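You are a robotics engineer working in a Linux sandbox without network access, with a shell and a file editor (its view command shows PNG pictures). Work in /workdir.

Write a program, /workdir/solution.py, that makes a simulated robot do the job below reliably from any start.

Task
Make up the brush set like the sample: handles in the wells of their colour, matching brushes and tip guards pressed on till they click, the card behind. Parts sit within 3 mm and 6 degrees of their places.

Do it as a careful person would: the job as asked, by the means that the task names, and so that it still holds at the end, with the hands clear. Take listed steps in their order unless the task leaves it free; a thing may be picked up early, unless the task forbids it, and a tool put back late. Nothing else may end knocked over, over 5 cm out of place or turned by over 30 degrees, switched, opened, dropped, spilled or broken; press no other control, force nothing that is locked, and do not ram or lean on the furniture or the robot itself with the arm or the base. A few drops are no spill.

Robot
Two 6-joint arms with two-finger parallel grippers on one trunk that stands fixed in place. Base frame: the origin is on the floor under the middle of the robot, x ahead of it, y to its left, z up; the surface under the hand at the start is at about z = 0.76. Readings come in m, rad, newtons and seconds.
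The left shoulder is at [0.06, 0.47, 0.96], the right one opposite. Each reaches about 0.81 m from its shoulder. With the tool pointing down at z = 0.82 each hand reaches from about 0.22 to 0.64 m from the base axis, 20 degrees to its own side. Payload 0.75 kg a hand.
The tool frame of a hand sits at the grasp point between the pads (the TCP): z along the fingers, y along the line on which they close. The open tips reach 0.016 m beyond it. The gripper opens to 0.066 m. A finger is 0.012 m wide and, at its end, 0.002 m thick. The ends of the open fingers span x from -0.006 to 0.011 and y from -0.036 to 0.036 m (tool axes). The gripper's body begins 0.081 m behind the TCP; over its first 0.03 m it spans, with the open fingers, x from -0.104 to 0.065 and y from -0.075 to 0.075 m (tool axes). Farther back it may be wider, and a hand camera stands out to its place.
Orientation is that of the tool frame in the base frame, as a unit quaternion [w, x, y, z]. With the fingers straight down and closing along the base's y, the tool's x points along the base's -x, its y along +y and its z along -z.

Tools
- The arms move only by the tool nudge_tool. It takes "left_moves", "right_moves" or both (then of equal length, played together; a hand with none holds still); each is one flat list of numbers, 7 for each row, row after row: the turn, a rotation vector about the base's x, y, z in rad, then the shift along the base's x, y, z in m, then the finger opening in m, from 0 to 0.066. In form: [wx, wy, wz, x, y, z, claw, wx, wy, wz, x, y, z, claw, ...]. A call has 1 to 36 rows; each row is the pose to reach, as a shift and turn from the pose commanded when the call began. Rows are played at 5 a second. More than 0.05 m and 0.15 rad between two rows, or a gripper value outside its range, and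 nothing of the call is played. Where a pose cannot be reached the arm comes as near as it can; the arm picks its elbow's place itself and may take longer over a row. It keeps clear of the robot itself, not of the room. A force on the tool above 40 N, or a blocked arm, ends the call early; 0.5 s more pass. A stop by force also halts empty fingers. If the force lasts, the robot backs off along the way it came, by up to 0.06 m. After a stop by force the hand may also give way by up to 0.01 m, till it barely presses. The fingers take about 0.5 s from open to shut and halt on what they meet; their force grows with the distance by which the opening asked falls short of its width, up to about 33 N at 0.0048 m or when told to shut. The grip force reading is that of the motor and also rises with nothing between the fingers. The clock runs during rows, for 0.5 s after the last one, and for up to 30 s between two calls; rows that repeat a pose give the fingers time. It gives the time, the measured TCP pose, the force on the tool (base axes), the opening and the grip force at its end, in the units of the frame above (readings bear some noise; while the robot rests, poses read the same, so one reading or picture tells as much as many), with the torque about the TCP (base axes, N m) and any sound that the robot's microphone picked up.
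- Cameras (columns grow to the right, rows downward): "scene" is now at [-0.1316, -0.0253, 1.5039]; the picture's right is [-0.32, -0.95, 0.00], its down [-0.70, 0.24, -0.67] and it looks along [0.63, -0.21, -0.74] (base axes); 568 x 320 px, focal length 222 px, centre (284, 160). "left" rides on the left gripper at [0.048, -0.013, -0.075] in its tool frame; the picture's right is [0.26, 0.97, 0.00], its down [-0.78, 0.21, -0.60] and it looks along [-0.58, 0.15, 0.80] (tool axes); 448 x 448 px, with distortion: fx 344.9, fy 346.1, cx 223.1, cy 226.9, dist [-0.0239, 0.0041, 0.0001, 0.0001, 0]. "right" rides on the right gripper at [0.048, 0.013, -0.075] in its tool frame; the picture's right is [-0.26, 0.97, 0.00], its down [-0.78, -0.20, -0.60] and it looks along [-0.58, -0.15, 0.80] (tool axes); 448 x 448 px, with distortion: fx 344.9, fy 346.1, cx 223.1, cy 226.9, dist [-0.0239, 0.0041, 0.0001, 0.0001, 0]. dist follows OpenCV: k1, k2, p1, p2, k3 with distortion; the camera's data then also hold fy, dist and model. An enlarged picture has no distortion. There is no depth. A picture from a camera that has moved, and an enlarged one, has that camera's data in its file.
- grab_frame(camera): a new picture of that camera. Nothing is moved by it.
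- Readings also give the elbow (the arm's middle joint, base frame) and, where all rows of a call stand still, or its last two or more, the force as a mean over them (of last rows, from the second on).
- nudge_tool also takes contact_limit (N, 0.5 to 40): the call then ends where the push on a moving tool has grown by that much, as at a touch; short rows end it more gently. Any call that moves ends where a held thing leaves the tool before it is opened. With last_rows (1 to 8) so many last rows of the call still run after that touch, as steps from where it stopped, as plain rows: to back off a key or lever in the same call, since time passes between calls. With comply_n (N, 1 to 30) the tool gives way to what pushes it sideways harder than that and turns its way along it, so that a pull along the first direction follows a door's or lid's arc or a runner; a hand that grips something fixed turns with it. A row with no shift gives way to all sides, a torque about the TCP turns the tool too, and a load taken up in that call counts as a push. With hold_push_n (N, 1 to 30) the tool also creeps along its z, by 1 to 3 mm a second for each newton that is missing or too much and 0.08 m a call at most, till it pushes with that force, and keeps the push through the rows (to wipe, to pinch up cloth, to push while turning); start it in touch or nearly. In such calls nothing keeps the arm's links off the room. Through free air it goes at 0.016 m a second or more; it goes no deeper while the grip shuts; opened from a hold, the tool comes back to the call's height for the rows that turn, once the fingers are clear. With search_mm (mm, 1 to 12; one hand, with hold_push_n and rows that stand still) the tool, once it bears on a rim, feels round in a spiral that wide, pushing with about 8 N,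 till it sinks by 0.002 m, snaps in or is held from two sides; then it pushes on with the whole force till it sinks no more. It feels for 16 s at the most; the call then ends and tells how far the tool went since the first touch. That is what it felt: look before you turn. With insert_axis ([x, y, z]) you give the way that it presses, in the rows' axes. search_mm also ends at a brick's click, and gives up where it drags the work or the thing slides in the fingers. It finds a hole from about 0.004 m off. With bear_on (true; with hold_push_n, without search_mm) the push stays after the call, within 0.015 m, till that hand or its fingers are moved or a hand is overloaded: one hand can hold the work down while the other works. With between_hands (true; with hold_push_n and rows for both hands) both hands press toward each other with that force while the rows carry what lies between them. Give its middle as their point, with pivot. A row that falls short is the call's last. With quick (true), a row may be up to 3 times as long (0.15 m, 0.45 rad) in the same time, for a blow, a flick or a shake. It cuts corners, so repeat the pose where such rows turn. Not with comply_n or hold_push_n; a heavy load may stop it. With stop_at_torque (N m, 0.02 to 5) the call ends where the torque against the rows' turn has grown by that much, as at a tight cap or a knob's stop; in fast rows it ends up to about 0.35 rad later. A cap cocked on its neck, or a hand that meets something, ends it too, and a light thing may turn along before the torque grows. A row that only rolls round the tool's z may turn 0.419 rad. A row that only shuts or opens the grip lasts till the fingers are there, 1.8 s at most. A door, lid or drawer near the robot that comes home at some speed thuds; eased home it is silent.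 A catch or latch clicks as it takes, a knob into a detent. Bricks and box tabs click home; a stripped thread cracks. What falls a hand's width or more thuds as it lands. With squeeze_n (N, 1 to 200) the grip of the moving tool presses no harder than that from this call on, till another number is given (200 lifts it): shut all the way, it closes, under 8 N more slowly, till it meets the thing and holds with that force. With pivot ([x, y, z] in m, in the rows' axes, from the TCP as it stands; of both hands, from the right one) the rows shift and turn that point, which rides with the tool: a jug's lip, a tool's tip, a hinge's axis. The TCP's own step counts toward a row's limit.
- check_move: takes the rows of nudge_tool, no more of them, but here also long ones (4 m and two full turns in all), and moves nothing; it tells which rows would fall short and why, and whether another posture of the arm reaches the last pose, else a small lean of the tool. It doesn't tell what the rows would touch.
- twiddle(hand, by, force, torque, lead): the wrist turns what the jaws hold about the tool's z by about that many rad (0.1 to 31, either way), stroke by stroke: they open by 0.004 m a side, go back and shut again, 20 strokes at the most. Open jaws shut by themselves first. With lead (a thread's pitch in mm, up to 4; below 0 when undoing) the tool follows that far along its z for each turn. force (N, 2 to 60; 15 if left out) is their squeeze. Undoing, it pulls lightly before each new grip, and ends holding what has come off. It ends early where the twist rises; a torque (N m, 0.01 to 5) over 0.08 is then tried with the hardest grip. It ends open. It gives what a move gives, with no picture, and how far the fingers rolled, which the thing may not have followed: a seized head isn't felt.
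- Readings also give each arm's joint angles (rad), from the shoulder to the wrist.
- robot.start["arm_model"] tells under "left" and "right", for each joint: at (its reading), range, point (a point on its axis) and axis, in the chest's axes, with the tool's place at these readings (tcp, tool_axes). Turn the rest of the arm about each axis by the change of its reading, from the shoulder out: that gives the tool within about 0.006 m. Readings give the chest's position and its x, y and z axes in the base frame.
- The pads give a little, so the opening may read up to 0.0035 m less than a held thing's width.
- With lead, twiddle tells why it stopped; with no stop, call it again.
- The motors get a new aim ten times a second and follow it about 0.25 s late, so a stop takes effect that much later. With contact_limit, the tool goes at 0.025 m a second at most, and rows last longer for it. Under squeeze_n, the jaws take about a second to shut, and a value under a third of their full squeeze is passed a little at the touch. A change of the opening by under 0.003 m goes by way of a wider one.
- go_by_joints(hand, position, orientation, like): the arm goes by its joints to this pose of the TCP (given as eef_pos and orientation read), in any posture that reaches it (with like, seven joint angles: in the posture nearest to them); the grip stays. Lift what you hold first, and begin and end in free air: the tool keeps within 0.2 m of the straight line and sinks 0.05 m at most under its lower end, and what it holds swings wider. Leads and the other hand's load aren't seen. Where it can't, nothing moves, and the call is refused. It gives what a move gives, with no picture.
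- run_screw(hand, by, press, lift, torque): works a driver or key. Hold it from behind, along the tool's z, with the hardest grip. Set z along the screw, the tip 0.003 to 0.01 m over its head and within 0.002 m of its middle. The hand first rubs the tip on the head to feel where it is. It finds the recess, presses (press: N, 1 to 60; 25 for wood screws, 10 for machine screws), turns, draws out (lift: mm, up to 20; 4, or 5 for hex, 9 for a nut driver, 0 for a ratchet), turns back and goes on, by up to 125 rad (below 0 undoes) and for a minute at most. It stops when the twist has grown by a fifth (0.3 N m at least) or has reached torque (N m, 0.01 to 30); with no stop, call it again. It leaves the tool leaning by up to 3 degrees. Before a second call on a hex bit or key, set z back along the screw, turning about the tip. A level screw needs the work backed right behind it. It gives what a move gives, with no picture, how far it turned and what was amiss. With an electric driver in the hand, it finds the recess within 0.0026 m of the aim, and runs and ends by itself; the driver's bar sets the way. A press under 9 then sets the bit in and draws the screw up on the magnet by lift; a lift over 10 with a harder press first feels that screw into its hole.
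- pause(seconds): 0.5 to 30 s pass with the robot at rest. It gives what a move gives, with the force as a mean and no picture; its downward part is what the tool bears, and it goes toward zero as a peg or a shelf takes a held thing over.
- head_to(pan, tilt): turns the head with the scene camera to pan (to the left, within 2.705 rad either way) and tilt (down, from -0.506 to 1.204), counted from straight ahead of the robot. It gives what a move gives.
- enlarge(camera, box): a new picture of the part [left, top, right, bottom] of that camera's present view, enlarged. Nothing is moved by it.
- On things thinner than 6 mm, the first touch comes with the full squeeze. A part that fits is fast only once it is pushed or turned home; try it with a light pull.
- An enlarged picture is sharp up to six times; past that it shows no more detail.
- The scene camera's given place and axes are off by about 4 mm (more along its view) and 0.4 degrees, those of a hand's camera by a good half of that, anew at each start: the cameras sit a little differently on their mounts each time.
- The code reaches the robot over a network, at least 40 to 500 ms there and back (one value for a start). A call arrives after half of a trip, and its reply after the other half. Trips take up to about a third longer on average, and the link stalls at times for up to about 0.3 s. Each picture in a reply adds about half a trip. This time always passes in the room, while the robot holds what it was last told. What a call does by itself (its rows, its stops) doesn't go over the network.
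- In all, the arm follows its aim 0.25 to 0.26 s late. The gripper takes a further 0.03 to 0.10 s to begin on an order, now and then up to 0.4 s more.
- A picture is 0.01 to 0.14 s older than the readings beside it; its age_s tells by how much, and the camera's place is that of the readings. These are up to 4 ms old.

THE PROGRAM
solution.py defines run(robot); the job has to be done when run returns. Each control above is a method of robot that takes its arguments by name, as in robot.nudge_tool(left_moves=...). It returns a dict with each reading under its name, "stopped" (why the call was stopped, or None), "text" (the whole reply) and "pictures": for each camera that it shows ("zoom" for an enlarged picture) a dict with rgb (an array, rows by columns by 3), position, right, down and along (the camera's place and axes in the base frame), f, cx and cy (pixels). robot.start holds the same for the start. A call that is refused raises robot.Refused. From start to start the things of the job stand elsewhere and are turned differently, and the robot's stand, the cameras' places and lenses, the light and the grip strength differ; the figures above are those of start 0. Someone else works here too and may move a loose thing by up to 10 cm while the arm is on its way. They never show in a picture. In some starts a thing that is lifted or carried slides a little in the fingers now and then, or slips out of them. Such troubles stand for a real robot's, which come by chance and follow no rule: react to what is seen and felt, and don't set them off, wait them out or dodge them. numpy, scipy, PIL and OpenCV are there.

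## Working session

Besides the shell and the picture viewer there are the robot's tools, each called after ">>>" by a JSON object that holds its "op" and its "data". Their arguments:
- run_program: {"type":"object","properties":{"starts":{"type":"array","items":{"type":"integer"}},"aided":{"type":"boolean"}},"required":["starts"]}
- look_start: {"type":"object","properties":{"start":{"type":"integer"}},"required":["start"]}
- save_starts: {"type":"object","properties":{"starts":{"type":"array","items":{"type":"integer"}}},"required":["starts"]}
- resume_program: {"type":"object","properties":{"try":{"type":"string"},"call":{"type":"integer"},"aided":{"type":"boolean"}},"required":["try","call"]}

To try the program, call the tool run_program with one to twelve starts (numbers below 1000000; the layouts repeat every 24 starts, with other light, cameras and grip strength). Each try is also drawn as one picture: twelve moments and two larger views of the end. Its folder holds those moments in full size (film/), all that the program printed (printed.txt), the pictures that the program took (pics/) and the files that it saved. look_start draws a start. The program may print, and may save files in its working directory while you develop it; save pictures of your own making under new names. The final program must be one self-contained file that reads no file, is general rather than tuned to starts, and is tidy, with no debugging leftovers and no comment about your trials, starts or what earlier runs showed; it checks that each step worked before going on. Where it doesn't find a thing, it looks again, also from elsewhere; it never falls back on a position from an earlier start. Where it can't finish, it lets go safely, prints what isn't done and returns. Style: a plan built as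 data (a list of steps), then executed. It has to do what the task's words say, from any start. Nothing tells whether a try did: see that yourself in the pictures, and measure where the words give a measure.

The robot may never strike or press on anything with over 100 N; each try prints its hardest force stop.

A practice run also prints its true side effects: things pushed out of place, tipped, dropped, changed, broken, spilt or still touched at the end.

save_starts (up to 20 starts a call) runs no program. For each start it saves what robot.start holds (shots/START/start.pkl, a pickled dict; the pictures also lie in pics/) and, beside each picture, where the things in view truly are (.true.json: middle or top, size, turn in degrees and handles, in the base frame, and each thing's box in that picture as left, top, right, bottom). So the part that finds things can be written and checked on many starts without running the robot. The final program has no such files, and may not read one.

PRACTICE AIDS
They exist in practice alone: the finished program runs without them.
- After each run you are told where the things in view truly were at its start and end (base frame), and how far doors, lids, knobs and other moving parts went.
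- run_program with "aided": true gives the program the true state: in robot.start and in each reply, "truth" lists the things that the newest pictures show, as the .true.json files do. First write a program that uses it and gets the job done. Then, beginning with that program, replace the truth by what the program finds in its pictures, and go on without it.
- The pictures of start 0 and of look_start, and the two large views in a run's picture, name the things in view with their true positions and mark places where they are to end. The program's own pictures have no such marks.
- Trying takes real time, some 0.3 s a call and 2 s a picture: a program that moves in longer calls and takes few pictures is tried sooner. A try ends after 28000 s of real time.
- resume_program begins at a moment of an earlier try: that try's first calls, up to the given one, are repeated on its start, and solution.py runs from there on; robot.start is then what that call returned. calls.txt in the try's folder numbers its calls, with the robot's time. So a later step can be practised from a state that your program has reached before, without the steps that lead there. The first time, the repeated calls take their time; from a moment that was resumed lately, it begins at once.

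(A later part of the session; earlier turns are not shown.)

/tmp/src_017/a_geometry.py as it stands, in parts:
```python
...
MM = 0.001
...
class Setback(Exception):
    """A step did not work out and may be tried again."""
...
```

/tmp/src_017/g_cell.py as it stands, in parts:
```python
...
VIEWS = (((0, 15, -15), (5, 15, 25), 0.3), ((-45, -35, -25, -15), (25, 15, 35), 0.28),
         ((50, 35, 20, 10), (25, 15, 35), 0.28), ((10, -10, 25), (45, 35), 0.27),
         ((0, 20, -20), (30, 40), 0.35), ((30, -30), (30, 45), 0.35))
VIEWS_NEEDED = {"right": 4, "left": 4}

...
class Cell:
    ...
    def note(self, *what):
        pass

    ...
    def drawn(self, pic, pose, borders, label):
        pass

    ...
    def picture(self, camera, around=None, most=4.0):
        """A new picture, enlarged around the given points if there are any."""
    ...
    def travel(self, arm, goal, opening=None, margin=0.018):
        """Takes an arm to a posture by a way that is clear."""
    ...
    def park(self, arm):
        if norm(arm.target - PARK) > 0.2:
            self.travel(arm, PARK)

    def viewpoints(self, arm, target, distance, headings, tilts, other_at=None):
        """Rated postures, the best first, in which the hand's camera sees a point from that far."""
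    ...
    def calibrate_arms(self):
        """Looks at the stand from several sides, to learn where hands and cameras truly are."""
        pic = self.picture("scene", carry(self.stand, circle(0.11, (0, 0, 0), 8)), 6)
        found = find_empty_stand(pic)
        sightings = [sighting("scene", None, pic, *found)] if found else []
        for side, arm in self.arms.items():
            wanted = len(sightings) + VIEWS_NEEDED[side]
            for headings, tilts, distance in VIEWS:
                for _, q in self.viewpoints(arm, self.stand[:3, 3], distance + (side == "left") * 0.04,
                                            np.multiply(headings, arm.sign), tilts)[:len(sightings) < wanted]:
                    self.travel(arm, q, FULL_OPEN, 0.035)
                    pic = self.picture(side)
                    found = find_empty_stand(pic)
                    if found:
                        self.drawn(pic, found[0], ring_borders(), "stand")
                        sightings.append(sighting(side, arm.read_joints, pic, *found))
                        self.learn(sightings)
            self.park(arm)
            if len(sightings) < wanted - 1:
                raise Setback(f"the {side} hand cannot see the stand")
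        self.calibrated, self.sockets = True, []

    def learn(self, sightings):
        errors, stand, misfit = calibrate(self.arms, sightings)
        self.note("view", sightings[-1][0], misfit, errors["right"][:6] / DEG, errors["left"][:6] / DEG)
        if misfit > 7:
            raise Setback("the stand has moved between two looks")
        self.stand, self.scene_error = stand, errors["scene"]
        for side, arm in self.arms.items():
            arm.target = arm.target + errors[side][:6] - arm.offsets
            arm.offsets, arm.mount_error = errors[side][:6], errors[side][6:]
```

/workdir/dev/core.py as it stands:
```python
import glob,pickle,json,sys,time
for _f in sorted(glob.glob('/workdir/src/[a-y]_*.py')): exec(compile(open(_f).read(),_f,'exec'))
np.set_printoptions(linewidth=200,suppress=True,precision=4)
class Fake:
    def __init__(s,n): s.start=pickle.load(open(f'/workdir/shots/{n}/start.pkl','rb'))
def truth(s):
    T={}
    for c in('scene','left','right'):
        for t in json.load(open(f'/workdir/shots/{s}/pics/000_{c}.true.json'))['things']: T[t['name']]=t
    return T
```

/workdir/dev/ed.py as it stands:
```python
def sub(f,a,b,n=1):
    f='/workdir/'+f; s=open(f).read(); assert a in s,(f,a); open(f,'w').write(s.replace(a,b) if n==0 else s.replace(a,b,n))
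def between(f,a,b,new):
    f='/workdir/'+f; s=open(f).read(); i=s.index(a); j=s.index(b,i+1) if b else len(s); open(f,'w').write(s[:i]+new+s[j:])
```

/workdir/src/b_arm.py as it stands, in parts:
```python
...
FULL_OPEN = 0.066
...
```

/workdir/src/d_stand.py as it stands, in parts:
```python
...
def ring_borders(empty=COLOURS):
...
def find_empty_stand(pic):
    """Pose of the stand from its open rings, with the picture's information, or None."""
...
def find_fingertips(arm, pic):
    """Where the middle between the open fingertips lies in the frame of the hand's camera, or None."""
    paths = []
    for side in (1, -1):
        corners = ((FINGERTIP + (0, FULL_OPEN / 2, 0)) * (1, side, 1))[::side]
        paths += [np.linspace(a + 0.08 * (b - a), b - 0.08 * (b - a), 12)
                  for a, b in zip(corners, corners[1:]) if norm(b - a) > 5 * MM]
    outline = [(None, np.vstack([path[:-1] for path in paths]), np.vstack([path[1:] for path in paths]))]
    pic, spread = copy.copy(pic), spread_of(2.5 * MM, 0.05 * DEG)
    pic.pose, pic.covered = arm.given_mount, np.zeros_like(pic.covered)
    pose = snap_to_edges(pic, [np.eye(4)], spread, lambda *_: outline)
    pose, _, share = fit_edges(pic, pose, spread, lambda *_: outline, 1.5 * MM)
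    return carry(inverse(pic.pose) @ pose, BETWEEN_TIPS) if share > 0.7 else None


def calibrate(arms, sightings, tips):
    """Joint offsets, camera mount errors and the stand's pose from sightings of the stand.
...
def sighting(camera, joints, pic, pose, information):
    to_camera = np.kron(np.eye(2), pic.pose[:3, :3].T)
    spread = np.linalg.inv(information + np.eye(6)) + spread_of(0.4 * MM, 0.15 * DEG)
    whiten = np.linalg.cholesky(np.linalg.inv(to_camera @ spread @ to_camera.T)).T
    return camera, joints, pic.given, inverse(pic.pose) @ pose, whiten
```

```bash
cd /workdir; cat src/j_*.py
```

```text
# ---------------------------------------------------------------- handles, brushes and guards

# Grips, the best first: the height on the part, how far beyond the TCP the pads take it, the angle
# between fingers and axis, and a cost. The last ones, with the very tips, suit a part that lies.
GRIPS = {
    "handle": ((68, 4, 15, 0), (68, 4, 25, 0.2), (68, 4, 5, 0.2), (68, 4, 35, 1), (68, 4, 45, 2.5),
               (66, 9.5, 60, 4), (64, 8.5, 75, 5)),
    "brush": ((28, 7, 60, 0), (28, 7, 52, 0.5), (28, 7, 68, 0.7),
              (26, 10, 62, 1.5), (25, 11.7, 68, 2.5), (25, 11.2, 78, 3.5), (21.5, 11.5, 72, 4), (21.5, 12, 88, 4.5)),
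    "guard": ((11, 10, 30, 0), (11, 10, 20, 0.2), (11, 10, 40, 0.4), (11, 10, 50, 1.5), (11, 10, 65, 3),
              (9, 12.7, 68, 4), (9, 11.7, 82, 5)),
}
ROOMS = ((0.016, 0), (0.009, 2.5), (0.0055, 6))      # how much wider than a part the fingers open, and a cost
ENTRY = {"handle": 0.006, "brush": 0.0055, "guard": 0.004}      # so deep, a part is past the rim
PRESSES = {"handle": (4,), "brush": (5, 9, 13, 17), "guard": (3, 6, 10)}
BEARING_ERROR = 0.35 * MM
HEADINGS = np.arange(-180, 180, 10) * DEG
BACK, RISE = 0.055, 0.035
DETOUR = 4.0          # the cost of setting a part down and taking it anew

Carry = namedtuple("Carry", "cost arm part posture room spot", defaults=[None] * 5)


class Fitter(Survey):

    # -- choosing a way

    def stances_for(self, arm, part, pose, held, room=ROOMS[0][0]):
        """Rated postures that have the part, held that way, at a pose, in any turn about its axis."""
        tools = [pose @ level(0, 0, 0, heading) @ inverse(held) for heading in HEADINGS]
        floor = min(pose[2, 3] if upright(pose) else part.middle(pose)[2] - part.radius, BOARD) - MM
        solids = self.solids(arm, [part, self.near_seat(part, pose, 0.02) and self.base(part)], floor, PARK)
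        found = stances(arm, tools, solids, 2 * part.radius + room, BACK, RISE)
        near = arm.target if arm.held else np.array([0, 0, 0, 0, 0.5, 0])
        return sorted(((cost + 0.25 * norm((q - near)[3:]), index, q) for cost, index, q in found),
                      key=lambda stance: stance[0])

    def carry_for(self, arm, part, start, goal, limit):
        """The easiest way for an arm to bring a part from one pose to another, if it costs under limit."""
        best = Carry(limit)
        for height, depth, tilt, cost in GRIPS[part.kind]:
            if cost < best.cost and (upright(start) or tilt > 50):
                axes = tool_axes(0, tilt * DEG)
                held = inverse(frame(axes, UP * height * MM - axes @ (PAD_MIDDLE, 0, depth * MM)))
                for leaving, _, _ in self.stances_for(arm, part, goal, held)[:1]:
                    for room, tight in ROOMS:
                        if cost + leaving + tight < best.cost:
                            for taking, _, q in self.stances_for(arm, part, start, held, room)[:1]:
                                best = min(best, Carry(cost + leaving + tight + taking, arm, part, q, room), key=cost_of)
        return best

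    def choose(self, parts):
        """The easiest way to fit one of some parts, at once or by way of a bare spot; or None."""
        best = Carry(40.0)
        for part in parts:
            for arm in self.arms.values():
                best = min(best, self.carry_for(arm, part, part.pose, self.seat(part), best.cost), key=cost_of)
        for spot in self.spots:
            for part in parts:
                if part.kind != "brush" and best.cost > DETOUR + 2.5 and norm((part.pose[:3, 3] - spot)[:2]) > 0.03:
                    first, second = (min((self.carry_for(arm, part, start, goal, best.cost - DETOUR)
                                          for arm in self.arms.values()), key=cost_of) for start, goal in
                                     ((part.pose, level(*spot)), (level(*spot), self.seat(part))))
                    best = min(best, first._replace(cost=first.cost + second.cost + DETOUR, spot=spot), key=cost_of)
        self.note("plan", best.arm and best.part.name, best.arm and best.arm.side, best.cost, best.posture, best.room, best.spot)
        return best if best.arm else None

    # -- taking and leaving

    def rest_on_floor(self, part):
        """Uses that a loose, upright part stands either on a board or on the table."""
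        floor = min((BOARD, TABLE), key=lambda z: abs(z - part.pose[2, 3]))
        if upright(part.pose) and abs(floor - part.pose[2, 3]) < 8 * MM:
            gain = part.spread[:, 2] / (part.spread[2, 2] + (1.5 * MM) ** 2)
            part.pose = twisted(part.pose, gain * (floor - part.pose[2, 3]))
            part.spread = part.spread - np.outer(gain, part.spread[2])

    def grasp(self, arm, part, q, room):
        tool = arm.forward(q)
        grasp, back = inverse(part.pose) @ tool, -tool[:3, 2]
        self.travel(arm, arm.posture_near(shifted(tool, back * BACK), q), 2 * part.radius + room + MM)
        if self.sight(arm, part, upright_spread(4 * MM, MM, 0.5 * DEG)) < 0.6 and not part.troubles:
            raise Setback(f"the {part.name} does not look as it should")
        self.rest_on_floor(part)
        arm.settle(shifted(part.pose @ grasp, back * 0.014), back, 1.2 * MM, 3)
        self.sight(arm, part, upright_spread(0.5 * MM, 0.5 * MM, 0.2 * DEG))
        arm.glide(part.pose @ grasp, 0.2)
        self.state(arm, "at")
        self.shut_on(arm, part)

    def shut_on(self, arm, part):
        arm.grip(0)
        self.state(arm, "shut")
        self.check_grip(arm, part)
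        arm.held, arm.taken_at, part.sunk = (part, inverse(arm.pose) @ part.pose), arm.target, 0.0

    def lift(self, arm):
        arm.glide(shifted(arm.forward(arm.target), UP * RISE), 0.3)
        self.state(arm, "up")

    def let_go(self, arm, room=0.014, back=BACK):
        part, held = arm.held
        part.pose, part.spread = arm.pose @ held, upright_spread(1.5 * MM, 2 * MM, DEG)
        arm.rest()
        arm.play([arm.target] * 2)
        arm.grip(2 * part.radius + room)
        arm.held = None
        self.back_off(arm, -arm.forward(arm.target)[:3, 2] * back)

    def back_off(self, arm, by):
        """Moves a hand by a shift, or by as much of it as the arm can reach."""
        for share in (1, 0.6, 0.3):
            way = arm.line(arm.target, shifted(arm.forward(arm.target), by * share))
            if way:
                return arm.follow(way, 0.5)

    def set_down(self, arm, spot, q):
        """Stands the held part on a bare spot, where either hand can take it."""
        part = arm.held[0]
        tool = axis_onto(arm.forward(q), arm.held[1], level(*spot))
        self.travel(arm, reach(arm, shifted(tool, UP * 0.025), q))
        self.sight_held(arm)
        for floor in (BOARD, TABLE):
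            arm.glide(axis_onto(tool, arm.held[1], level(*spot[:2], floor - 4.5 * MM)), 0.12)
            self.state(arm, "down")
            if (arm.pose @ arm.held[1])[2, 3] > floor - 2.3 * MM:
                break
        self.let_go(arm)
        self.sight(arm, part, 0)

    # -- lining a held part up with its mouth

    def stand_off(self, arm, q, points, seen):
        """A posture near q from which the hand's camera sees some points past what the hand holds."""
        (part, held), tool, eye = arm.held, arm.forward(q), self.eye(arm.side)
        away = unit((tool[:3, 0] - tool[:3, 2]) * [1, 1, 0])
        solids, load, rated = self.solids(arm), self.load(arm), [(1.5, q)]
        for shift in [away * a + tool[:3, 1] * b + UP * c for a in (0, 0.03, 0.06, 0.1)
                      for b in (0, -0.025, 0.025, -0.045, 0.045) for c in (0, 0.04)]:
            further = arm.posture_near(shifted(tool, shift), q)
            if further is not None and clearance(arm, further, solids, arm.width, load) > 8 * MM:
                there = arm.forward(further)
                eye.pose = there @ arm.mount
                view = self.screened(eye.behind(finger_bodies(there, arm.width) + part.bodies(there @ held)),
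                                     points.mean(0), [part, *seen])
                hidden = 1 - view.shows(view.project(points), 10).mean()
                rated.append((hidden + 4 * norm(shift) + 0.3 * norm(further - q), further))
        return min(rated, key=cost_of)[1]

    def sight_mouth(self, arm, doubt):
        """Looks at the held part and at what it goes on, with the same hand's camera."""
        part, pic = arm.held[0], self.picture(arm.side)
        self.sight_held(arm, pic)
        if part.kind == "handle":
            self.move_stand(self.fit_stand(pic))
        else:
            self.sight(arm, self.base(part), upright_spread(doubt, doubt / 3, 0.1 * DEG), pic)

    def bring(self, arm, q):
        """Brings the held part over its mouth, with a look at that on the way."""
        part, tool = arm.held[0], arm.forward(q)

        def hover(gap):
            return reach(arm, axis_onto(tool, arm.held[1], shifted(self.mouth(part), UP * gap)), q)

        if part.kind != "guard":
            rim = (circle(0.02, (0, 0, 0), 12) if part.kind == "handle" else
                   np.vstack([circle(0.013, (0, 0, z), 6) for z in (-0.03, 0, 0.01)]))
            self.travel(arm, self.stand_off(arm, hover(0.02), carry(self.mouth(part), rim), [self.base(part)]))
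            self.sight_mouth(arm, 2 * MM)
        self.travel(arm, hover(0.012))
        if part.kind == "brush":
            self.sight_mouth(arm, 0.4 * MM)
        else:
            self.sight_held(arm)

    def watch_post(self, arm, spread):
        """A posture in which the other hand sees a held part and its base, from a side that tells the most."""
        (part, held), watcher = arm.held, self.other(arm)
        pose, well, eye = arm.pose @ held, self.stand @ level(*WELLS[part.colour]), self.eye(watcher.side)
        own = [p for p in self.parts.values() if p.colour == part.colour and p.fitted] + [part]
        marks = [carry(pose, np.vstack([circle(part.radius, (0, 0, z), 8) for z in (0.002, 0.012)])),
                 carry(well, np.vstack([circle(0.01, (0, 0, z), 8) for z in (0, 0.025, 0.05)]))]
        rated = []
        for cost, q in self.viewpoints(watcher, (pose[:3, 3] + well[:3, 3]) / 2 + UP * 0.01, 0.3,
                                       range(-70, 71, 10), (30, 45, 60)):
            tool = watcher.forward(q)
            eye.pose = tool @ watcher.mount
            view = eye.behind(finger_bodies(tool, FULL_OPEN) + hand_bodies(arm.pose)
                              + [near_finger(arm, eye.pose[:3, 3])])
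            shown = [self.screened(view, m.mean(0), own).shows(view.project(m), 10).mean() for m in marks]
            across = unit(np.cross(UP, pose[:3, 3] - eye.pose[:3, 3]))[:2]
            after = np.linalg.inv(np.linalg.inv(spread) + np.outer(across, across) / BEARING_ERROR ** 2)
            if shown[0] > 0.35 and shown[1] > 0.6:
                rated.append((np.sqrt(np.trace(after)) / MM + 0.1 * cost + 0.03 * norm(q - watcher.target)
                              - 0.3 * sum(shown), q))
        return min(rated, key=cost_of)[1] if rated else None

    def watch(self, arm, bias, spread):
        """Measures with the other hand's camera how far a held part is beside its base's axis.

        Returns the updated bias, which is added to the mouth's place, and its spread.
        """
        (part, held), side = arm.held, self.other(arm).side
        well, loose = level(*WELLS[part.colour]), upright_spread(3 * MM, 2 * MM, 0.7 * DEG)
        if part.kind == "handle":
            base = self.fit_stand(self.picture(side)) @ well
        else:
            handle = self.parts["handle", part.colour]
            pic = self.picture(side, carry(self.stand @ well, [(0, 0, -0.02), (0, 0, 0.09)]), 4)
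            found = self.fit(pic, self.stem(part.colour), handle.pose, loose, handle.sunk)
            if not found:
                raise Setback(f"the {handle.name} is not where it was")
            base = found.pose
        pose = arm.pose @ held
        pic = self.picture(side, part.surround(pose, 0.018), 4)
        eye = pic.pose[:3, 3]
        seen = self.fit(pic, part, pose, loose, 0, [near_finger(arm, eye)])
        if not seen:
            return bias, spread
        across = unit(np.cross(base[:3, 2], base[:3, 3] - eye))
        beside = across @ (seen.pose[:3, 3] - eye)
        surprise = across @ (pose - self.mouth(part))[:3, 3] - across[:2] @ bias - beside
        gain = spread @ across[:2] / (across[:2] @ spread @ across[:2] + BEARING_ERROR ** 2)
        self.note("watch", across[:2] * 10, "beside", beside / MM, "surprise", surprise / MM, (bias + gain * surprise) / MM)
        return bias + gain * surprise, spread - np.outer(gain, across[:2] @ spread)

    # -- putting it in

    def sunk(self, arm):
        """How far the held part has gone into its mouth."""
        part, held = arm.held
        return (self.mouth(part) - arm.pose @ held)[2, 3]

    def enter(self, arm, over):
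        """Lowers the held part by steps; tells whether it goes in rather than bears on the rim."""
        kind = arm.held[0].kind
        for depth in ENTRY[kind] + np.array([0, 3, 6]) * MM:
            arm.glide(over(-depth), 0.1)
            self.state(arm, "enter")
            if self.sunk(arm) > ENTRY[kind]:
                if SEATS[kind][2] - self.sunk(arm) > 3 * MM:
                    arm.glide(over(-SEATS[kind][2]), 0.15)
                    self.state(arm, "down")
                return True
            if self.sunk(arm) < depth - 3.5 * MM and arm.reading("contact_force")[2] > 5:
                break
        return False

    def press_home(self, arm, clicks):
        """Presses the held part down, harder and harder till it clicks."""
        part = arm.held[0]
        for force in PRESSES[part.kind]:
            if self.link.clicks == clicks:
                arm.press(force, self.seat(part)[:3, 3])
                self.state(arm, f"press {force}")
        arm.press(0, self.seat(part)[:3, 3])

    def insert(self, arm, q):
        part, watcher, tool = arm.held[0], self.other(arm), arm.forward(q)
        bias, spread = np.zeros(2), np.eye(2) * (2.5 * MM if part.kind == "guard" else 0.5 * MM) ** 2

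        def over(gap):
            return axis_onto(tool, arm.held[1], shifted(self.mouth(part), np.r_[bias, gap]))

        self.bring(arm, q)
        clicks = self.link.clicks
        for attempt in range(5):
            for _ in range(3):
                post = self.watch_post(arm, spread) if np.trace(spread) > (0.9 * MM) ** 2 else None
                if post is not None:
                    self.travel(watcher, post, FULL_OPEN, 0.03)
                    bias, spread = self.watch(arm, bias, spread)
            arm.settle(over(0.004), UP, 0.8 * MM, 7)
            self.state(arm, "over")
            try:
                if self.enter(arm, over):
                    self.press_home(arm, clicks)
            except Stopped:
                self.check_grip(arm, part)
            if self.sunk(arm) > WELL_DEPTH - 5 * MM if part.kind == "handle" else self.link.clicks > clicks:
                return self.leave_fitted(arm)
            arm.glide(over(0.014), 0.3)
            self.sight_held(arm)
            spread = spread + np.eye(2) * (0.4 * MM * (attempt + 1)) ** 2
        raise Setback(f"the {part.name} does not go in")

    def leave_fitted(self, arm):
        """Lets a part go in its place and looks whether it stays there."""
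        part = arm.held[0]
        part.fitted, part.sunk = True, HIDDEN_WHEN_FITTED[part.kind]
        self.let_go(arm)
        self.sight(arm, part, 0)
        self.note("fitted", part.name, twist_to(self.seat(part), part.pose) / UNITS)
        if not self.near_seat(part, part.pose, 0.008):
            raise Setback(f"the {part.name} did not stay in its place")

    def deliver(self, arm, spot):
        """Brings the held part into its place or, if that is planned or has to be, to a bare spot."""
        part, held = arm.held
        direct = self.stances_for(arm, part, self.seat(part), held)
        if direct and (spot is None and direct[0][0] < 25 or part.kind == "brush"):
            return self.insert(arm, direct[0][2])
        for place in ([] if spot is None else [spot]) + self.spots * (part.kind != "brush"):
            for _, _, q in self.stances_for(arm, part, level(*place), held)[:1]:
                return self.set_down(arm, place, q)
        raise Setback(f"the {arm.side} hand cannot bring the {part.name} anywhere")

    def fit_next(self, kind):
        """Does the next thing toward having all parts of a kind in their places."""
        arm, spot = self.holder(), None
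        if arm is None:
            loose = self.loose([kind])
            known = [part for part in loose if part.pose is not None]
            plan = self.choose([part for part in known if not part.doubtful])
            if plan is None:
                if any(part.doubtful for part in known):
                    return self.inspect(next(part for part in known if part.doubtful))
                if len(known) < len(loose):
                    return self.search([part for part in loose if part.pose is None])
                known[0].troubles += 1
                raise Setback(f"no hand can get at the {known[0].name}")
            arm, spot, self.at_work = plan.arm, plan.spot, plan.part
            self.park(self.other(arm))
            self.grasp(arm, plan.part, plan.posture, plan.room)
            if kind != "handle" and self.near_seat(plan.part, plan.part.pose, 0.005):
                self.press_home(arm, self.link.clicks)
                return self.leave_fitted(arm)
            self.lift(arm)
        self.sight_held(arm)
        self.deliver(arm, spot)
```

```bash
cd /workdir; cat src/k_*.py; cat dev/build.py dev/hooks.py dev/devjob.py dev/ed.py dev/stats.py
```

```text
# ---------------------------------------------------------------- the card

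# The card is taken near an end, clear of the brushes: at these heights, with these tilts of the fingers.
CARD_GRIP_X = 0.074
CARD_GRIPS = [(0.102, tilt) for tilt in (25, 30, 35, 45, 55)] + [(0.07, tilt) for tilt in (55, 65, 78)]

# Places of the card's lower corner under the hand: mm toward the slot's far end, behind the slot and
# above the ledge; then the degrees by which the far corner is raised.
CARD_WAITING = (0, 20, 22, 0)
CARD_ENTERING = ((5, 6, 12, 5), (5, 6, 2.5, 5),          # just over the ledge
                 (5, -2.5, 2.5, 5),                      # against the step
                 (5, -2, -7, 5))                         # down it into the slot
CARD_SINKING = ((-3.5, 0, -7, 5),                        # against the slot's near end
                (-2, 0, -14, 2.5), (-1.5, 0, -SLOT_DEPTH / MM, 0))
CARD_AIMS = ((0, 0), (-2, -2), (0, 3), (3, -4))          # further tries go a little elsewhere


def flat_in_grip(held):
    """A card's pose in the tool frame, set into the plane between the pads."""
    normal = np.array([0, np.sign(held[1, 1]), 0])
    grip = carry(inverse(held), (0, 0, 0)) * (1, 0, 1)
    axes = turn(turn_between(held[:3, 1], normal)) @ held[:3, :3]
    return frame(axes, -axes @ grip)


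class CardFitter(Fitter):

    def sight_card(self, camera, poses, spread, sides=True, mend=np.eye(4)):
        """The card's pose, near one of some poses, as a camera sees it; mend corrects the camera's place."""
        pic, holder = self.picture(camera, self.card.surround(poses[0], 0.02), 6), self.holder()
        pic.pose = mend @ pic.pose
        pic = self.screened(pic, carry(poses[0], UP * 0.06), [self.card])
        if holder:
            pic = pic.behind(finger_bodies(holder.pose, 0.008) + hand_bodies(holder.pose))
        borders = self.card.borders(sides)
        pose, _, share = fit_edges(pic, snap_to_edges(pic, poses, spread, borders), spread, borders, 1.5 * MM)
        self.drawn(pic, pose, borders, f"card {share:.2f}")
        if share < 0.4:
            raise Setback("the card is not where it should be")
        return pose

    def card_view(self, arm, poses, other_at):
        """A posture in which a hand's camera sees the card's edges in each of some poses."""
        middle, eye, rated = carry(poses[0], UP * 0.05), self.eye(arm.side), []
        corners = np.array([(-0.085, 0, 0.02), (-0.085, 0, 0.115), (0.085, 0, 0.115), (0.085, 0, 0.02)])
        edges = np.linspace(corners[:-1], corners[1:], 24).transpose(1, 0, 2)
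        other = self.other(arm).forward(other_at)
        for cost, q in self.viewpoints(arm, middle, 0.3, range(-70, 71, 10), (15, 30, 45, 60), other_at):
            tool = arm.forward(q)
            eye.pose = tool @ arm.mount
            view = self.screened(eye.behind(finger_bodies(tool, FULL_OPEN) + hand_bodies(other)), middle, [self.card])
            left, top, right = np.min([[view.shows(view.project(carry(pose, edge)), 10).mean() for edge in edges]
                                       for pose in poses], 0)
            facing = abs(unit(middle - eye.pose[:3, 3]) @ poses[0][:3, 1])
            rated.append((0.1 * cost - 2 * top - max(left, right) - 0.5 * min(left, right) - 4 * min(facing, 0.7), q))
        if not rated:
            raise Setback("the card cannot be looked at")
        return min(rated, key=cost_of)[1]

    def card_stances(self, arm, grasp):
        return stances(arm, [self.seat(self.card) @ grasp], self.solids(arm, [self.card], BOARD, PARK), 0.004, RISE, 0.02)

    def choose_card_grip(self):
        """The arm and the posture with which the card is the easiest to take and to bring to the slot."""
        plans = []
        for arm in self.arms.values():
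            solids = self.solids(arm, [self.card], BOARD, PARK)
            for end in (1, -1):
                for height, tilt in CARD_GRIPS:
                    axes = tool_axes(np.pi * (end > 0), tilt * DEG)
                    grasp = frame(axes, (CARD_GRIP_X * end, 0, height) - axes @ (PAD_MIDDLE, 0, 0.007))
                    plans += [(taking + leaving + 0.2 * norm((q - there)[3:]), arm, q)
                              for taking, _, q in stances(arm, [self.card.pose @ grasp], solids, 0.02, 0, 0.04)
                              for leaving, _, there in self.card_stances(arm, grasp)]
        if not plans:
            raise Setback("no hand can bring the card to the slot")
        self.note("plan card", *min(plans, key=cost_of)[::2])
        return min(plans, key=cost_of)[1:]

    def take_card(self, arm, q):
        card = self.card
        grasp = inverse(card.pose) @ arm.forward(q)
        self.park(self.other(arm))
        self.travel(arm, self.card_view(arm, [card.pose], PARK), FULL_OPEN)
        before = card.pose  # dev
        card.pose = self.sight_card(arm.side, [card.pose @ level(0, 0, 0, yaw * DEG) for yaw in (0, -2, 2, -4, 4, -6, 6)],
                                    np.diag((np.array([4, 4, 1, 0.6, 0.6, 1.5]) * UNITS) ** 2))
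        self.note("card", card.pose[:3, 3], twist_to(before, card.pose) / UNITS)
        tool = card.pose @ grasp
        self.travel(arm, reach(arm, shifted(tool, UP * (card.HIGH[2] + 0.022 - grasp[2, 3])), q), 0.022)
        arm.settle(shifted(tool, UP * 0.012), UP, 1.2 * MM, 3)
        arm.glide(tool, 0.2)
        self.state(arm, "at")
        self.shut_on(arm, card)
        arm.held = card, flat_in_grip(arm.held[1])
        self.lift(arm)

    def sight_held_card(self, arm, mend, sides):
        """Measures with the other hand's camera how the card sits in the fingers, in which it can swing.

        Gives the heights of its lower corners over the slot's floor.
        """
        card, held = arm.held
        self.check_grip(arm, card)
        pivot = arm.pose @ level(PAD_MIDDLE, 0, 0.01)
        poses = [pivot @ frame(about(1, swing * DEG)) @ inverse(pivot) @ arm.pose @ held
                 for swing in sorted(np.arange(-18, 19, 1.5), key=abs)]
        swing = np.r_[np.cross(pivot[:3, 1], (poses[0] - pivot)[:3, 3]), pivot[:3, 1]] * 1.5 * DEG
        spread = upright_spread((2.5 if sides else 0.3) * MM, 2 * MM, 0.3 * DEG) + np.outer(swing, swing)
        seen = self.sight_card(self.other(arm).side, poses, spread, sides, mend)
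        self.note("card seen", twist_to(inverse(self.stand) @ poses[0], inverse(self.stand) @ seen) / UNITS,
                  "off seat", twist_to(np.eye(4), inverse(self.seat(card)) @ seen) / UNITS)
        arm.held = card, flat_in_grip(inverse(arm.pose) @ seen)
        return self.corner_heights(seen)

    def corner_heights(self, pose):
        return carry(inverse(self.seat(self.card)) @ pose, [(-0.085, 0, 0), (0.085, 0, 0)])[:, 2]

    def slot_card(self, arm):
        """Feels the card's near corner into the slot and to its end, then swings the rest down."""
        card, watcher = self.card, self.other(arm)
        end = np.sign(inverse(arm.held[1])[0, 3])
        corner = np.array([end * 0.085, 0, 0])

        def card_at(place, aim=(0, 0)):
            toward, behind, above = np.add(place[:3], (*aim, 0)) * MM
            return (self.mouth(card) @ frame(about(1, end * place[3] * DEG), corner + (-end * toward, behind, above))
                    @ level(*-corner))

        def move(places, aim):
            for place in places:
                arm.glide(card_at(place, aim) @ inverse(arm.held[1]), 0.1)
                self.state(arm, f"card {place} {carry(inverse(self.mouth(card)) @ arm.pose @ arm.held[1], corner) - corner}")

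        self.check_grip(arm, card)
        found = self.card_stances(arm, inverse(arm.held[1]))
        if not found:
            raise Setback("the card cannot be brought to the slot as it is held")
        near = min(found, key=lambda stance: stance[0] + 0.2 * norm(stance[2] - arm.target))[2]
        waiting = reach(arm, card_at(CARD_WAITING) @ inverse(arm.held[1]), near)
        post = self.card_view(watcher, [card_at(CARD_WAITING), self.seat(card)], waiting)
        self.travel(watcher, post, FULL_OPEN, 0.03)
        mend = self.stand @ inverse(self.fit_set(self.picture(watcher.side), self.stand))
        if self.way_to(arm, waiting, arm.opening, 0.012) is None:
            self.park(watcher)
        self.travel(arm, waiting, margin=0.012)
        if norm(watcher.target - post) > 0.01:
            self.travel(watcher, post, FULL_OPEN, 0.03)
        for aim in CARD_AIMS:
            self.sight_held_card(arm, mend, True)
            move(CARD_ENTERING, aim)
            if carry(inverse(self.mouth(card)) @ arm.pose @ arm.held[1], corner)[2] < -3.5 * MM:
                move(CARD_SINKING, aim)
                if self.sight_held_card(arm, mend, False).max() < SLOT_DEPTH - 8 * MM:
                    break
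            self.back_off(arm, UP * (0.012 - min(0, carry(inverse(self.mouth(card)) @ arm.pose @ arm.held[1], corner)[2])))
            move([CARD_WAITING], (0, 0))
        else:
            raise Setback("the card does not go into the slot")
        move(CARD_SINKING[-1:], (1, 0))
        self.let_go(arm, 0.009, RISE)
        card.pose, card.sunk = self.seat(card), HIDDEN_WHEN_FITTED["card"]
        self.check_card(watcher, mend)

    def check_card(self, arm, mend):
        """Looks whether the card is down in the slot at both ends."""
        seat = self.seat(self.card)
        poses = [seat @ level(0, 0, abs(lean) * 0.085) @ frame(about(1, lean)) for lean in np.array([0, 2, -2, 5, -5]) * DEG]
        heights = self.corner_heights(self.sight_card(arm.side, poses, upright_spread(MM, 3 * MM, DEG), False, mend))
        self.note("card corners", heights / MM)
        if np.abs(heights).max() > 5 * MM:
            raise Setback("the card is not down in the slot")
        self.card.fitted = True

    def fit_card(self):
        self.at_work = self.card
        if self.holder():
            self.slot_card(self.holder())
        elif self.card.pose is None:
            raise Setback("the card is not to be seen")
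        elif self.near_seat(self.card, self.card.pose, 0.01):
            left = self.arms["left"]
            self.travel(left, self.card_view(left, [self.card.pose], PARK), FULL_OPEN, 0.03)
            self.check_card(left, np.eye(4))
        else:
            self.take_card(*self.choose_card_grip())


import ast,glob,sys
HOOKS={'note','state','drawn','trace'}
src='\n'.join(open(f).read().strip('\n')+'\n\n' for f in sorted(glob.glob('/workdir/src/[a-y]_*.py'))).rstrip('\n')+'\n'
if 'dev' in sys.argv:
    src+='\n'+open('/workdir/dev/hooks.py').read()+''.join(open(f).read() for f in sys.argv[2:])
else:
    lines=src.split('\n'); drop=set()
    for n in ast.walk(ast.parse(src)):
        if isinstance(n,ast.Expr) and isinstance(n.value,ast.Call) and getattr(n.value.func,'attr','') in HOOKS: drop|=set(range(n.lineno-1,n.end_lineno))
        if isinstance(n,ast.FunctionDef) and n.name in HOOKS: drop|=set(range(n.lineno-1,n.end_lineno+1))
    drop|={i for i,l in enumerate(lines) if l.endswith('# dev')}
    src='\n'.join(l for i,l in enumerate(lines) if i not in drop)
compile(src,'solution.py','exec'); open('/workdir/solution.py','w').write(src); print(src.count('\n'),'lines')
import os,sys,types,pickle,glob,re,traceback,time
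NAMES={'thin nylon brush':('brush','red'),'slim nylon brush':('brush','yellow'),'medium nylon brush':('brush','green'),'thick nylon brush':('brush','blue')}
for c in COLOURS: NAMES[c+' handle']=('handle',c); NAMES[c+' tip guard']=('guard',c)
def fmt(x):
    if isinstance(x,np.ndarray): return '['+','.join(('%.4f' if x.size==3 and .7<x[2]<1.2 and abs(x[:2]).max()<.8 and x[0]>.15 else '%.1f')%v for v in x.ravel())+']'
    if isinstance(x,(float,np.floating)): return '%.4g'%x
    return str(x)
BaseJob=Job
class Job(BaseJob):
    def __init__(s,robot):
        f=robot.start['time_s']>1 and find_checkpoint(robot)
        if f:
            register(); d,start,clicks=pickle.load(open(f,'rb')); s.__dict__.update(d)
            s.link=Link(robot); s.link.start=start; s.link.clicks=clicks
            for a in s.arms.values(): a.link=s.link
        else: BaseJob.__init__(s,robot); s.calls=0
        s.logf=open('log.txt','w'); s.n=0; os.makedirs('fits',exist_ok=True); os.makedirs('raw',exist_ok=True)
        inner=s.link.call; globals()['JOB']=s
        def call(name,**a):
            s.calls+=1; r=inner(name,**a)
            extra=[l for l in r['text'].split('\n') if not l.startswith(('left_','right_','chest','head pan','time_s','left joints','right joints','truth'))]
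            if name not in('enlarge','grab_frame','head_to') and (r.get('stopped') or any(extra)): s.note('  >',name,r.get('stopped'),' | '.join(extra)[:300])
            return r
        s.link.call=call; s.link.trace=s.note
    def note(s,*w): sys.modules['builtins'].print('%6.1f #%d'%(s.link.reply['time_s'],s.calls),*[fmt(x) for x in w],file=s.logf,flush=True)
    def drawn(s,pic,pose,borders,label):
        s.n+=1; k=2
        im=cv2.resize(pic.rgb,None,fx=k,fy=k,interpolation=cv2.INTER_CUBIC)
        for c in cv2.findContours(pic.covered,cv2.RETR_EXTERNAL,cv2.CHAIN_APPROX_SIMPLE)[0]: cv2.polylines(im,[c*k],True,(255,0,255),1)
        if borders:
          for _,a,b in borders(pic,pose):
            for p in np.clip((pic.project(carry(pose,a))+.5)*k-.5,-9999,9999): cv2.circle(im,(int(p[0]*16),int(p[1]*16)),16,(255,255,255),-1,cv2.LINE_AA,4)
        cv2.putText(im,f'{s.n} #{s.calls} {label}',(5,40),0,.8,(0,255,255),2)
        cv2.imwrite(f'fits/{s.n:03d}_{s.calls}.jpg',im[...,::-1])
        d=dict(pic.__dict__); d.pop('values'); d['masks']={}; d['rgb']=cv2.imencode('.png',d['rgb'])[1]; d['covered']=cv2.imencode('.png',d['covered'])[1]
        pickle.dump((d,pose,label),open(f'raw/{s.n:03d}_{s.calls}.pkl','wb'))
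    def state(s,a,tag):
        x=''
        if a.held and s.near_seat(a.held[0],a.pose@a.held[1],.05): x='off '+fmt(((a.pose@a.held[1])[:3,3]-s.mouth(a.held[0])[:3,3])/MM+0.0001)
        s.note(' ',tag,'e',twist_to(a.forward(a.target),a.pose)[:3]/MM,'w%.1f'%(a.width/MM),'F',np.array(a.reading('contact_force')),x)
    def checkpoint(s):
        register(); link=s.link; keep={k:s.__dict__.pop(k) for k in('logf','link')}
        for a in s.arms.values(): a.link=None
        pickle.dump((s.__dict__,link.start,link.clicks),open(f'ck_{s.calls}.pkl','wb'))
        s.__dict__.update(keep)
        for a in s.arms.values(): a.link=link
        s.note('CHECKPOINT')
    def survey(s): s.checkpoint(); s.note('SURVEY'); BaseJob.survey(s)
    def choose(s,parts): s.checkpoint(); return BaseJob.choose(s,parts)
    def slot_card(s,arm): s.checkpoint(); return BaseJob.slot_card(s,arm)
def register():
    m=sys.modules[Arm.__module__]=types.ModuleType(Arm.__module__); m.__dict__.update(globals())
def print(*w):
    tb=sys.exc_info()[2]
    JOB.note('TROUBLE',*w,'@',tb and '>'.join(f.name for f in traceback.extract_tb(tb)[1:]))
    sys.modules['builtins'].print(*[str(x)[:70] for x in w])
def find_checkpoint(robot):
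    for f in sorted(glob.glob('/workdir/runs/*/ck_*.pkl'),reverse=True):
        n=int(re.findall(r'ck_(\d+)',f)[0])
        try: T=[float(l.split()[0]) for l in open(os.path.dirname(f)+'/log.txt') if f'#{n} CHECKPOINT' in l]
        except OSError: continue
        if T and abs(T[0]-robot.start['time_s'])<2 and os.path.dirname(f).split('_start')[1]==os.getcwd().split('_start')[1] and f>'/workdir/runs/017':
            register(); d=pickle.load(open(f,'rb'))[0]
            if all(abs(a.target-a.offsets-np.array(robot.start[a.side+'_joint angles'])[JOINTS]).max()<.05 for a in d['arms'].values()): return f
    raise RuntimeError('no checkpoint')
from core import *
exec(open('/workdir/dev/hooks.py').read().replace('def print(','def print_('))
def loadraw(f):
    d,pose,label=pickle.load(open(f,'rb')); pic=Picture.__new__(Picture); pic.__dict__.update(d)
    pic.rgb=cv2.imdecode(d['rgb'],-1); pic.covered=cv2.imdecode(d['covered'],-1); pic.values=pic.rgb.astype(np.float32); return pic,pose,label
class A(Arm):
    joints=property(lambda s:s.target); pose=property(lambda s:s.forward(s.target)); width=property(lambda s:2*s.held[0].radius-MM if s.held else .066)
def offline(n,upto=()):
    j=BaseJob(Fake(n)); T=truth(n)
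    for a in j.arms.values(): a.target=PARK; a.__class__=A
    for k,t in T.items():
        if k in NAMES:
            p=j.parts[NAMES[k]]; p.pose=level(*t['centre'][:2],BOARD); p.sunk={'handle':.013,'brush':.015,'guard':0}[p.kind]
    t=T['empty brush stand']; j.stand=level(*t['centre'][:2],STAND_TOP,t['yaw']*DEG)@level(0,-.011,0)
    t=T['header card']; j.card.pose=level(*t['centre'][:2],BOARD,t['yaw']*DEG); j.note_fixtures()
    for kind in upto:
        for c in COLOURS: p=j.parts[kind,c]; p.pose=j.seat(p); p.fitted=True; p.sunk=HIDDEN_WHEN_FITTED[kind]
    return j
def loadck(f,start=None):
    m=sys.modules['<run_path>']=types.ModuleType('<run_path>'); m.__dict__.update(globals())
    d,st,_=pickle.load(open(f,'rb')); j=BaseJob.__new__(BaseJob); j.__dict__.update(d); j.link=Link(types.SimpleNamespace(start=st))
    for a in j.arms.values(): a.link=j.link; a.__class__=A
    j.note=lambda *w:print(*map(fmt,w)); return j
def sub(f,a,b,n=1):
    f='/workdir/'+f; s=open(f).read(); assert a in s,(f,a); open(f,'w').write(s.replace(a,b) if n==0 else s.replace(a,b,n))
def between(f,a,b,new):
    f='/workdir/'+f; s=open(f).read(); i=s.index(a); j=s.index(b,i+1) if b else len(s); open(f,'w').write(s[:i]+new+s[j:])
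import sys,glob,re
for d in sorted(glob.glob('/workdir/runs/'+sys.argv[1]+'_start*')):
    out={'handle':[],'brush':[],'guard':[]}; n=w=0; last=None; offs=[]; tr=[]
    for l in open(d+'/log.txt'):
        if ' plan ' in l: n=w=0
        if '  over ' in l: n+=1
        if ' watch ' in l: w+=1
        m=re.search(r'fitted (\w+) (\w+)',l)
        if m: out[m[2]].append('%d'%n+('w%d'%w if w else ''))
        if 'TROUBLE' in l: tr.append(l.split('TROUBLE')[1].split('@')[0].strip().replace('the ',''))
    print(d.split('/')[-1],*[' '.join(v)+' |' for v in out.values()],l.split()[0],'; '.join('%s x%d'%(t,tr.count(t)) for t in dict.fromkeys(tr))[:200])
```

```bash
cd /workdir/dev; python3 - <<'E'
from ed import *
sub('src/d_stand.py','if share > 0.7 else None','if share > 0.53 else None')
between('src/g_cell.py','        for side, arm in self.arms.items():\n            wanted','        self.calibrated, self.sockets','''        tips = {side: [] for side in self.arms}
        for side, arm in self.arms.items():
            wanted = len(sightings) + VIEWS_NEEDED
            for headings, tilts, distance in VIEWS:
                views = self.viewpoints(arm, self.stand[:3, 3], distance + (side == "left") * 0.04,
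                                        np.multiply(headings, arm.sign), tilts)
                if views and len(sightings) < wanted:
                    self.travel(arm, views[0][1], FULL_OPEN, 0.035)
                    pic = self.picture(side)
                    found, tip = find_empty_stand(pic), find_fingertips(arm, pic)
                    if tip is not None:
                        tips[side].append(tip)
                    if found:
                        self.drawn(pic, found[0], ring_borders(), "stand")
                        sightings.append(sighting(side, arm.read_joints, pic, *found))
                        self.learn(sightings, tips)
            self.park(arm)
            self.note("tips", side, *[t / MM for t in tips[side]])
            if len(sightings) < wanted - 1:
                raise Setback(f"the {side} hand cannot see the stand")
''')
sub('src/g_cell.py','VIEWS_NEEDED = {"right": 4, "left": 4}','VIEWS_NEEDED = 4')
sub('src/g_cell.py','def learn(self, sightings):\n        errors, stand, misfit = calibrate(self.arms, sightings)','def learn(self, sightings, tips):\n        errors, stand, misfit = calibrate(self.arms, sightings, tips)')
E
cat t25.py; cat t23.py; cat core.py; grep -n "TROUBLE" ../runs/018_start30/log.txt | cut -c1-260; ls ../runs/018_start30/
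```

```text
from devjob import *
card=Card(); band=card.corners(card.BAND)
for d in sorted(glob.glob('/workdir/runs/01[678]_start*')):
    n=int(d.split('start')[1]); T=truth(n%24).get('header card'); k=0; out=[]
    for f in sorted(glob.glob(d+'/raw/*.pkl'))[:20]:
        pic,_,label=loadraw(f)
        if 'tile' not in label: continue
        k+=1
        if k>3: break
        pic.covered[:]=0
        def silhouette(pose): return [(band, cv2.convexHull(pic.project(carry(pose, band)).astype(np.float32))[:, 0])]
        for patch in patches(pic,None,1200,8000):
            facing = np.arctan2(*pic.rays(patch.middle)[1::-1]) - np.pi / 2
            overlap, pose = max((patch.match(level(0, 0, BOARD, facing + yaw * DEG), silhouette) for yaw in range(-70, 71, 2)), key=lambda tried: tried[0])
            def light(lo,hi): return pic.sample(pic.project(carry(pose,[[(x,0,z) for x in np.linspace(-.07,.07,60)] for z in np.linspace(lo,hi,10)]))).mean(-1)
            b=light(.088,.109); body=light(.04,.075); dark=np.percentile(b,25)
            out.append('%s ov%.2f let%.2f body%.1f'%(((pose[:2,3]-T['centre'][:2])/MM).astype(int),overlap,(b>1.6*dark).mean(),np.median(body)/dark))
    print(n,' | '.join(out))
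from devjob import *
def detail(j,arm,Q,opening,without=()):
    sol=j.solids(arm,without); names=['floor','base','sh','oth1','oth2']+['sock%d'%i for i in range(len(j.sockets))]+['clutter','stand']
    for p in j.parts.values():
        if p.pose is not None and p not in without and not (arm.held and arm.held[0] is p): names+=[p.name]*len(p.solids(p.pose))
    for i,q in enumerate(Q):
        sp=np.vstack([hand_spheres(opening),j.load(arm)]); t=arm.forward(q); c=carry(t,sp[:,:3])
        G=np.array([gaps([s],c[:,None],sp[:,3:]) for s in sol]); o=np.argsort(G.min(1))[:3]
        if G.min()<.03: print(i,t[:3,3].round(3),q.round(1),*['%s %.0f %s'%(names[k],G[k].min()/MM,(sp[G[k].argmin(),:3]/MM).astype(int)) for k in o if G[k].min()<.03])
def rows_of(arm,way,speed=1.):
    rows=[]; arm.play=lambda P,**o: rows.extend(P); arm.follow(way,speed); return rows
if __name__=='__main__' or 1:
  if len(sys.argv)>2:
    j=loadck(sys.argv[1]); plan=j.choose([p for p in j.loose([sys.argv[2]]) if p.pose is not None and not p.doubtful]); arm=plan.arm; q=plan.posture; tool=arm.forward(q); part=plan.part
    goal=arm.posture_near(shifted(tool,-tool[:3,2]*BACK),q); op=2*part.radius+plan.room
    way=j.way_to(arm,goal,op,.018); detail(j,arm,rows_of(arm,way),op); print('grasp'); detail(j,arm,[q],op,[part])
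    arm.held=part,inverse(tool)@part.pose; arm.target=arm.posture_near(shifted(tool,UP*RISE),q)
    q2=j.stances_for(arm,part,j.seat(part),arm.held[1])[0][2]; hov=arm.posture_near(shifted(arm.forward(q2),UP*(.02+SEATS[part.kind][2])),q2)
    print('carry'); detail(j,arm,rows_of(arm,j.way_to(arm,hov,.013,.018),.7),.013)
import glob,pickle,json,sys,time
for _f in sorted(glob.glob('/workdir/src/[a-y]_*.py')): exec(compile(open(_f).read(),_f,'exec'))
np.set_printoptions(linewidth=200,suppress=True,precision=4)
class Fake:
    def __init__(s,n): s.start=pickle.load(open(f'/workdir/shots/{n}/start.pkl','rb'))
def truth(s):
    T={}
    for c in('scene','left','right'):
        for t in json.load(open(f'/workdir/shots/{s}/pics/000_{c}.true.json'))['things']: T[t['name']]=t
    return T
218: 368.4 #224 TROUBLE the blue brush does not look as it should @ fit_next>grasp
268: 465.8 #275 TROUBLE the blue handle is not where it was @ fit_next>deliver>insert>bring>sight_mouth>sight
282: 490.9 #288 TROUBLE the blue handle is not where it was @ fit_next>deliver>insert>bring>sight_mouth>sight
353: 623.0 #400 TROUBLE the red guard does not go in @ fit_next>deliver>insert
392: 714.5 #485 TROUBLE the red guard does not go in @ fit_next>deliver>insert
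430: 803.7 #569 TROUBLE the red guard does not go in @ fit_next>deliver>insert
478: 911.1 #663 TROUBLE the red guard does not go in @ fit_next>deliver>insert
525:1020.9 #730 TROUBLE the green guard is not where it was @ fit_next>grasp>sight
590:1161.2 #810 TROUBLE the right arm could not follow @ fit_card>take_card>travel>follow>play
598:1181.5 #819 TROUBLE the right arm could not follow @ fit_card>take_card>travel>follow>play
606:1201.9 #828 TROUBLE the right arm could not follow @ fit_card>take_card>travel>follow>play
calls.txt
ck_0.pkl
ck_102.pkl
ck_164.pkl
ck_170.pkl
ck_195.pkl
ck_221.pkl
ck_227.pkl
ck_233.pkl
ck_256.pkl
ck_260.pkl
ck_277.pkl
ck_29.pkl
ck_290.pkl
ck_311.pkl
ck_316.pkl
ck_33.pkl
ck_402.pkl
ck_487.pkl
ck_57.pkl
ck_571.pkl
ck_665.pkl
ck_692.pkl
ck_722.pkl
ck_733.pkl
ck_739.pkl
ck_767.pkl
ck_772.pkl
ck_80.pkl
ck_803.pkl
ck_812.pkl
ck_821.pkl
ck_830.pkl
ck_844.pkl
ck_863.pkl
film
film.png
fits
log.txt
pics
printed.txt
raw
solution.py
```

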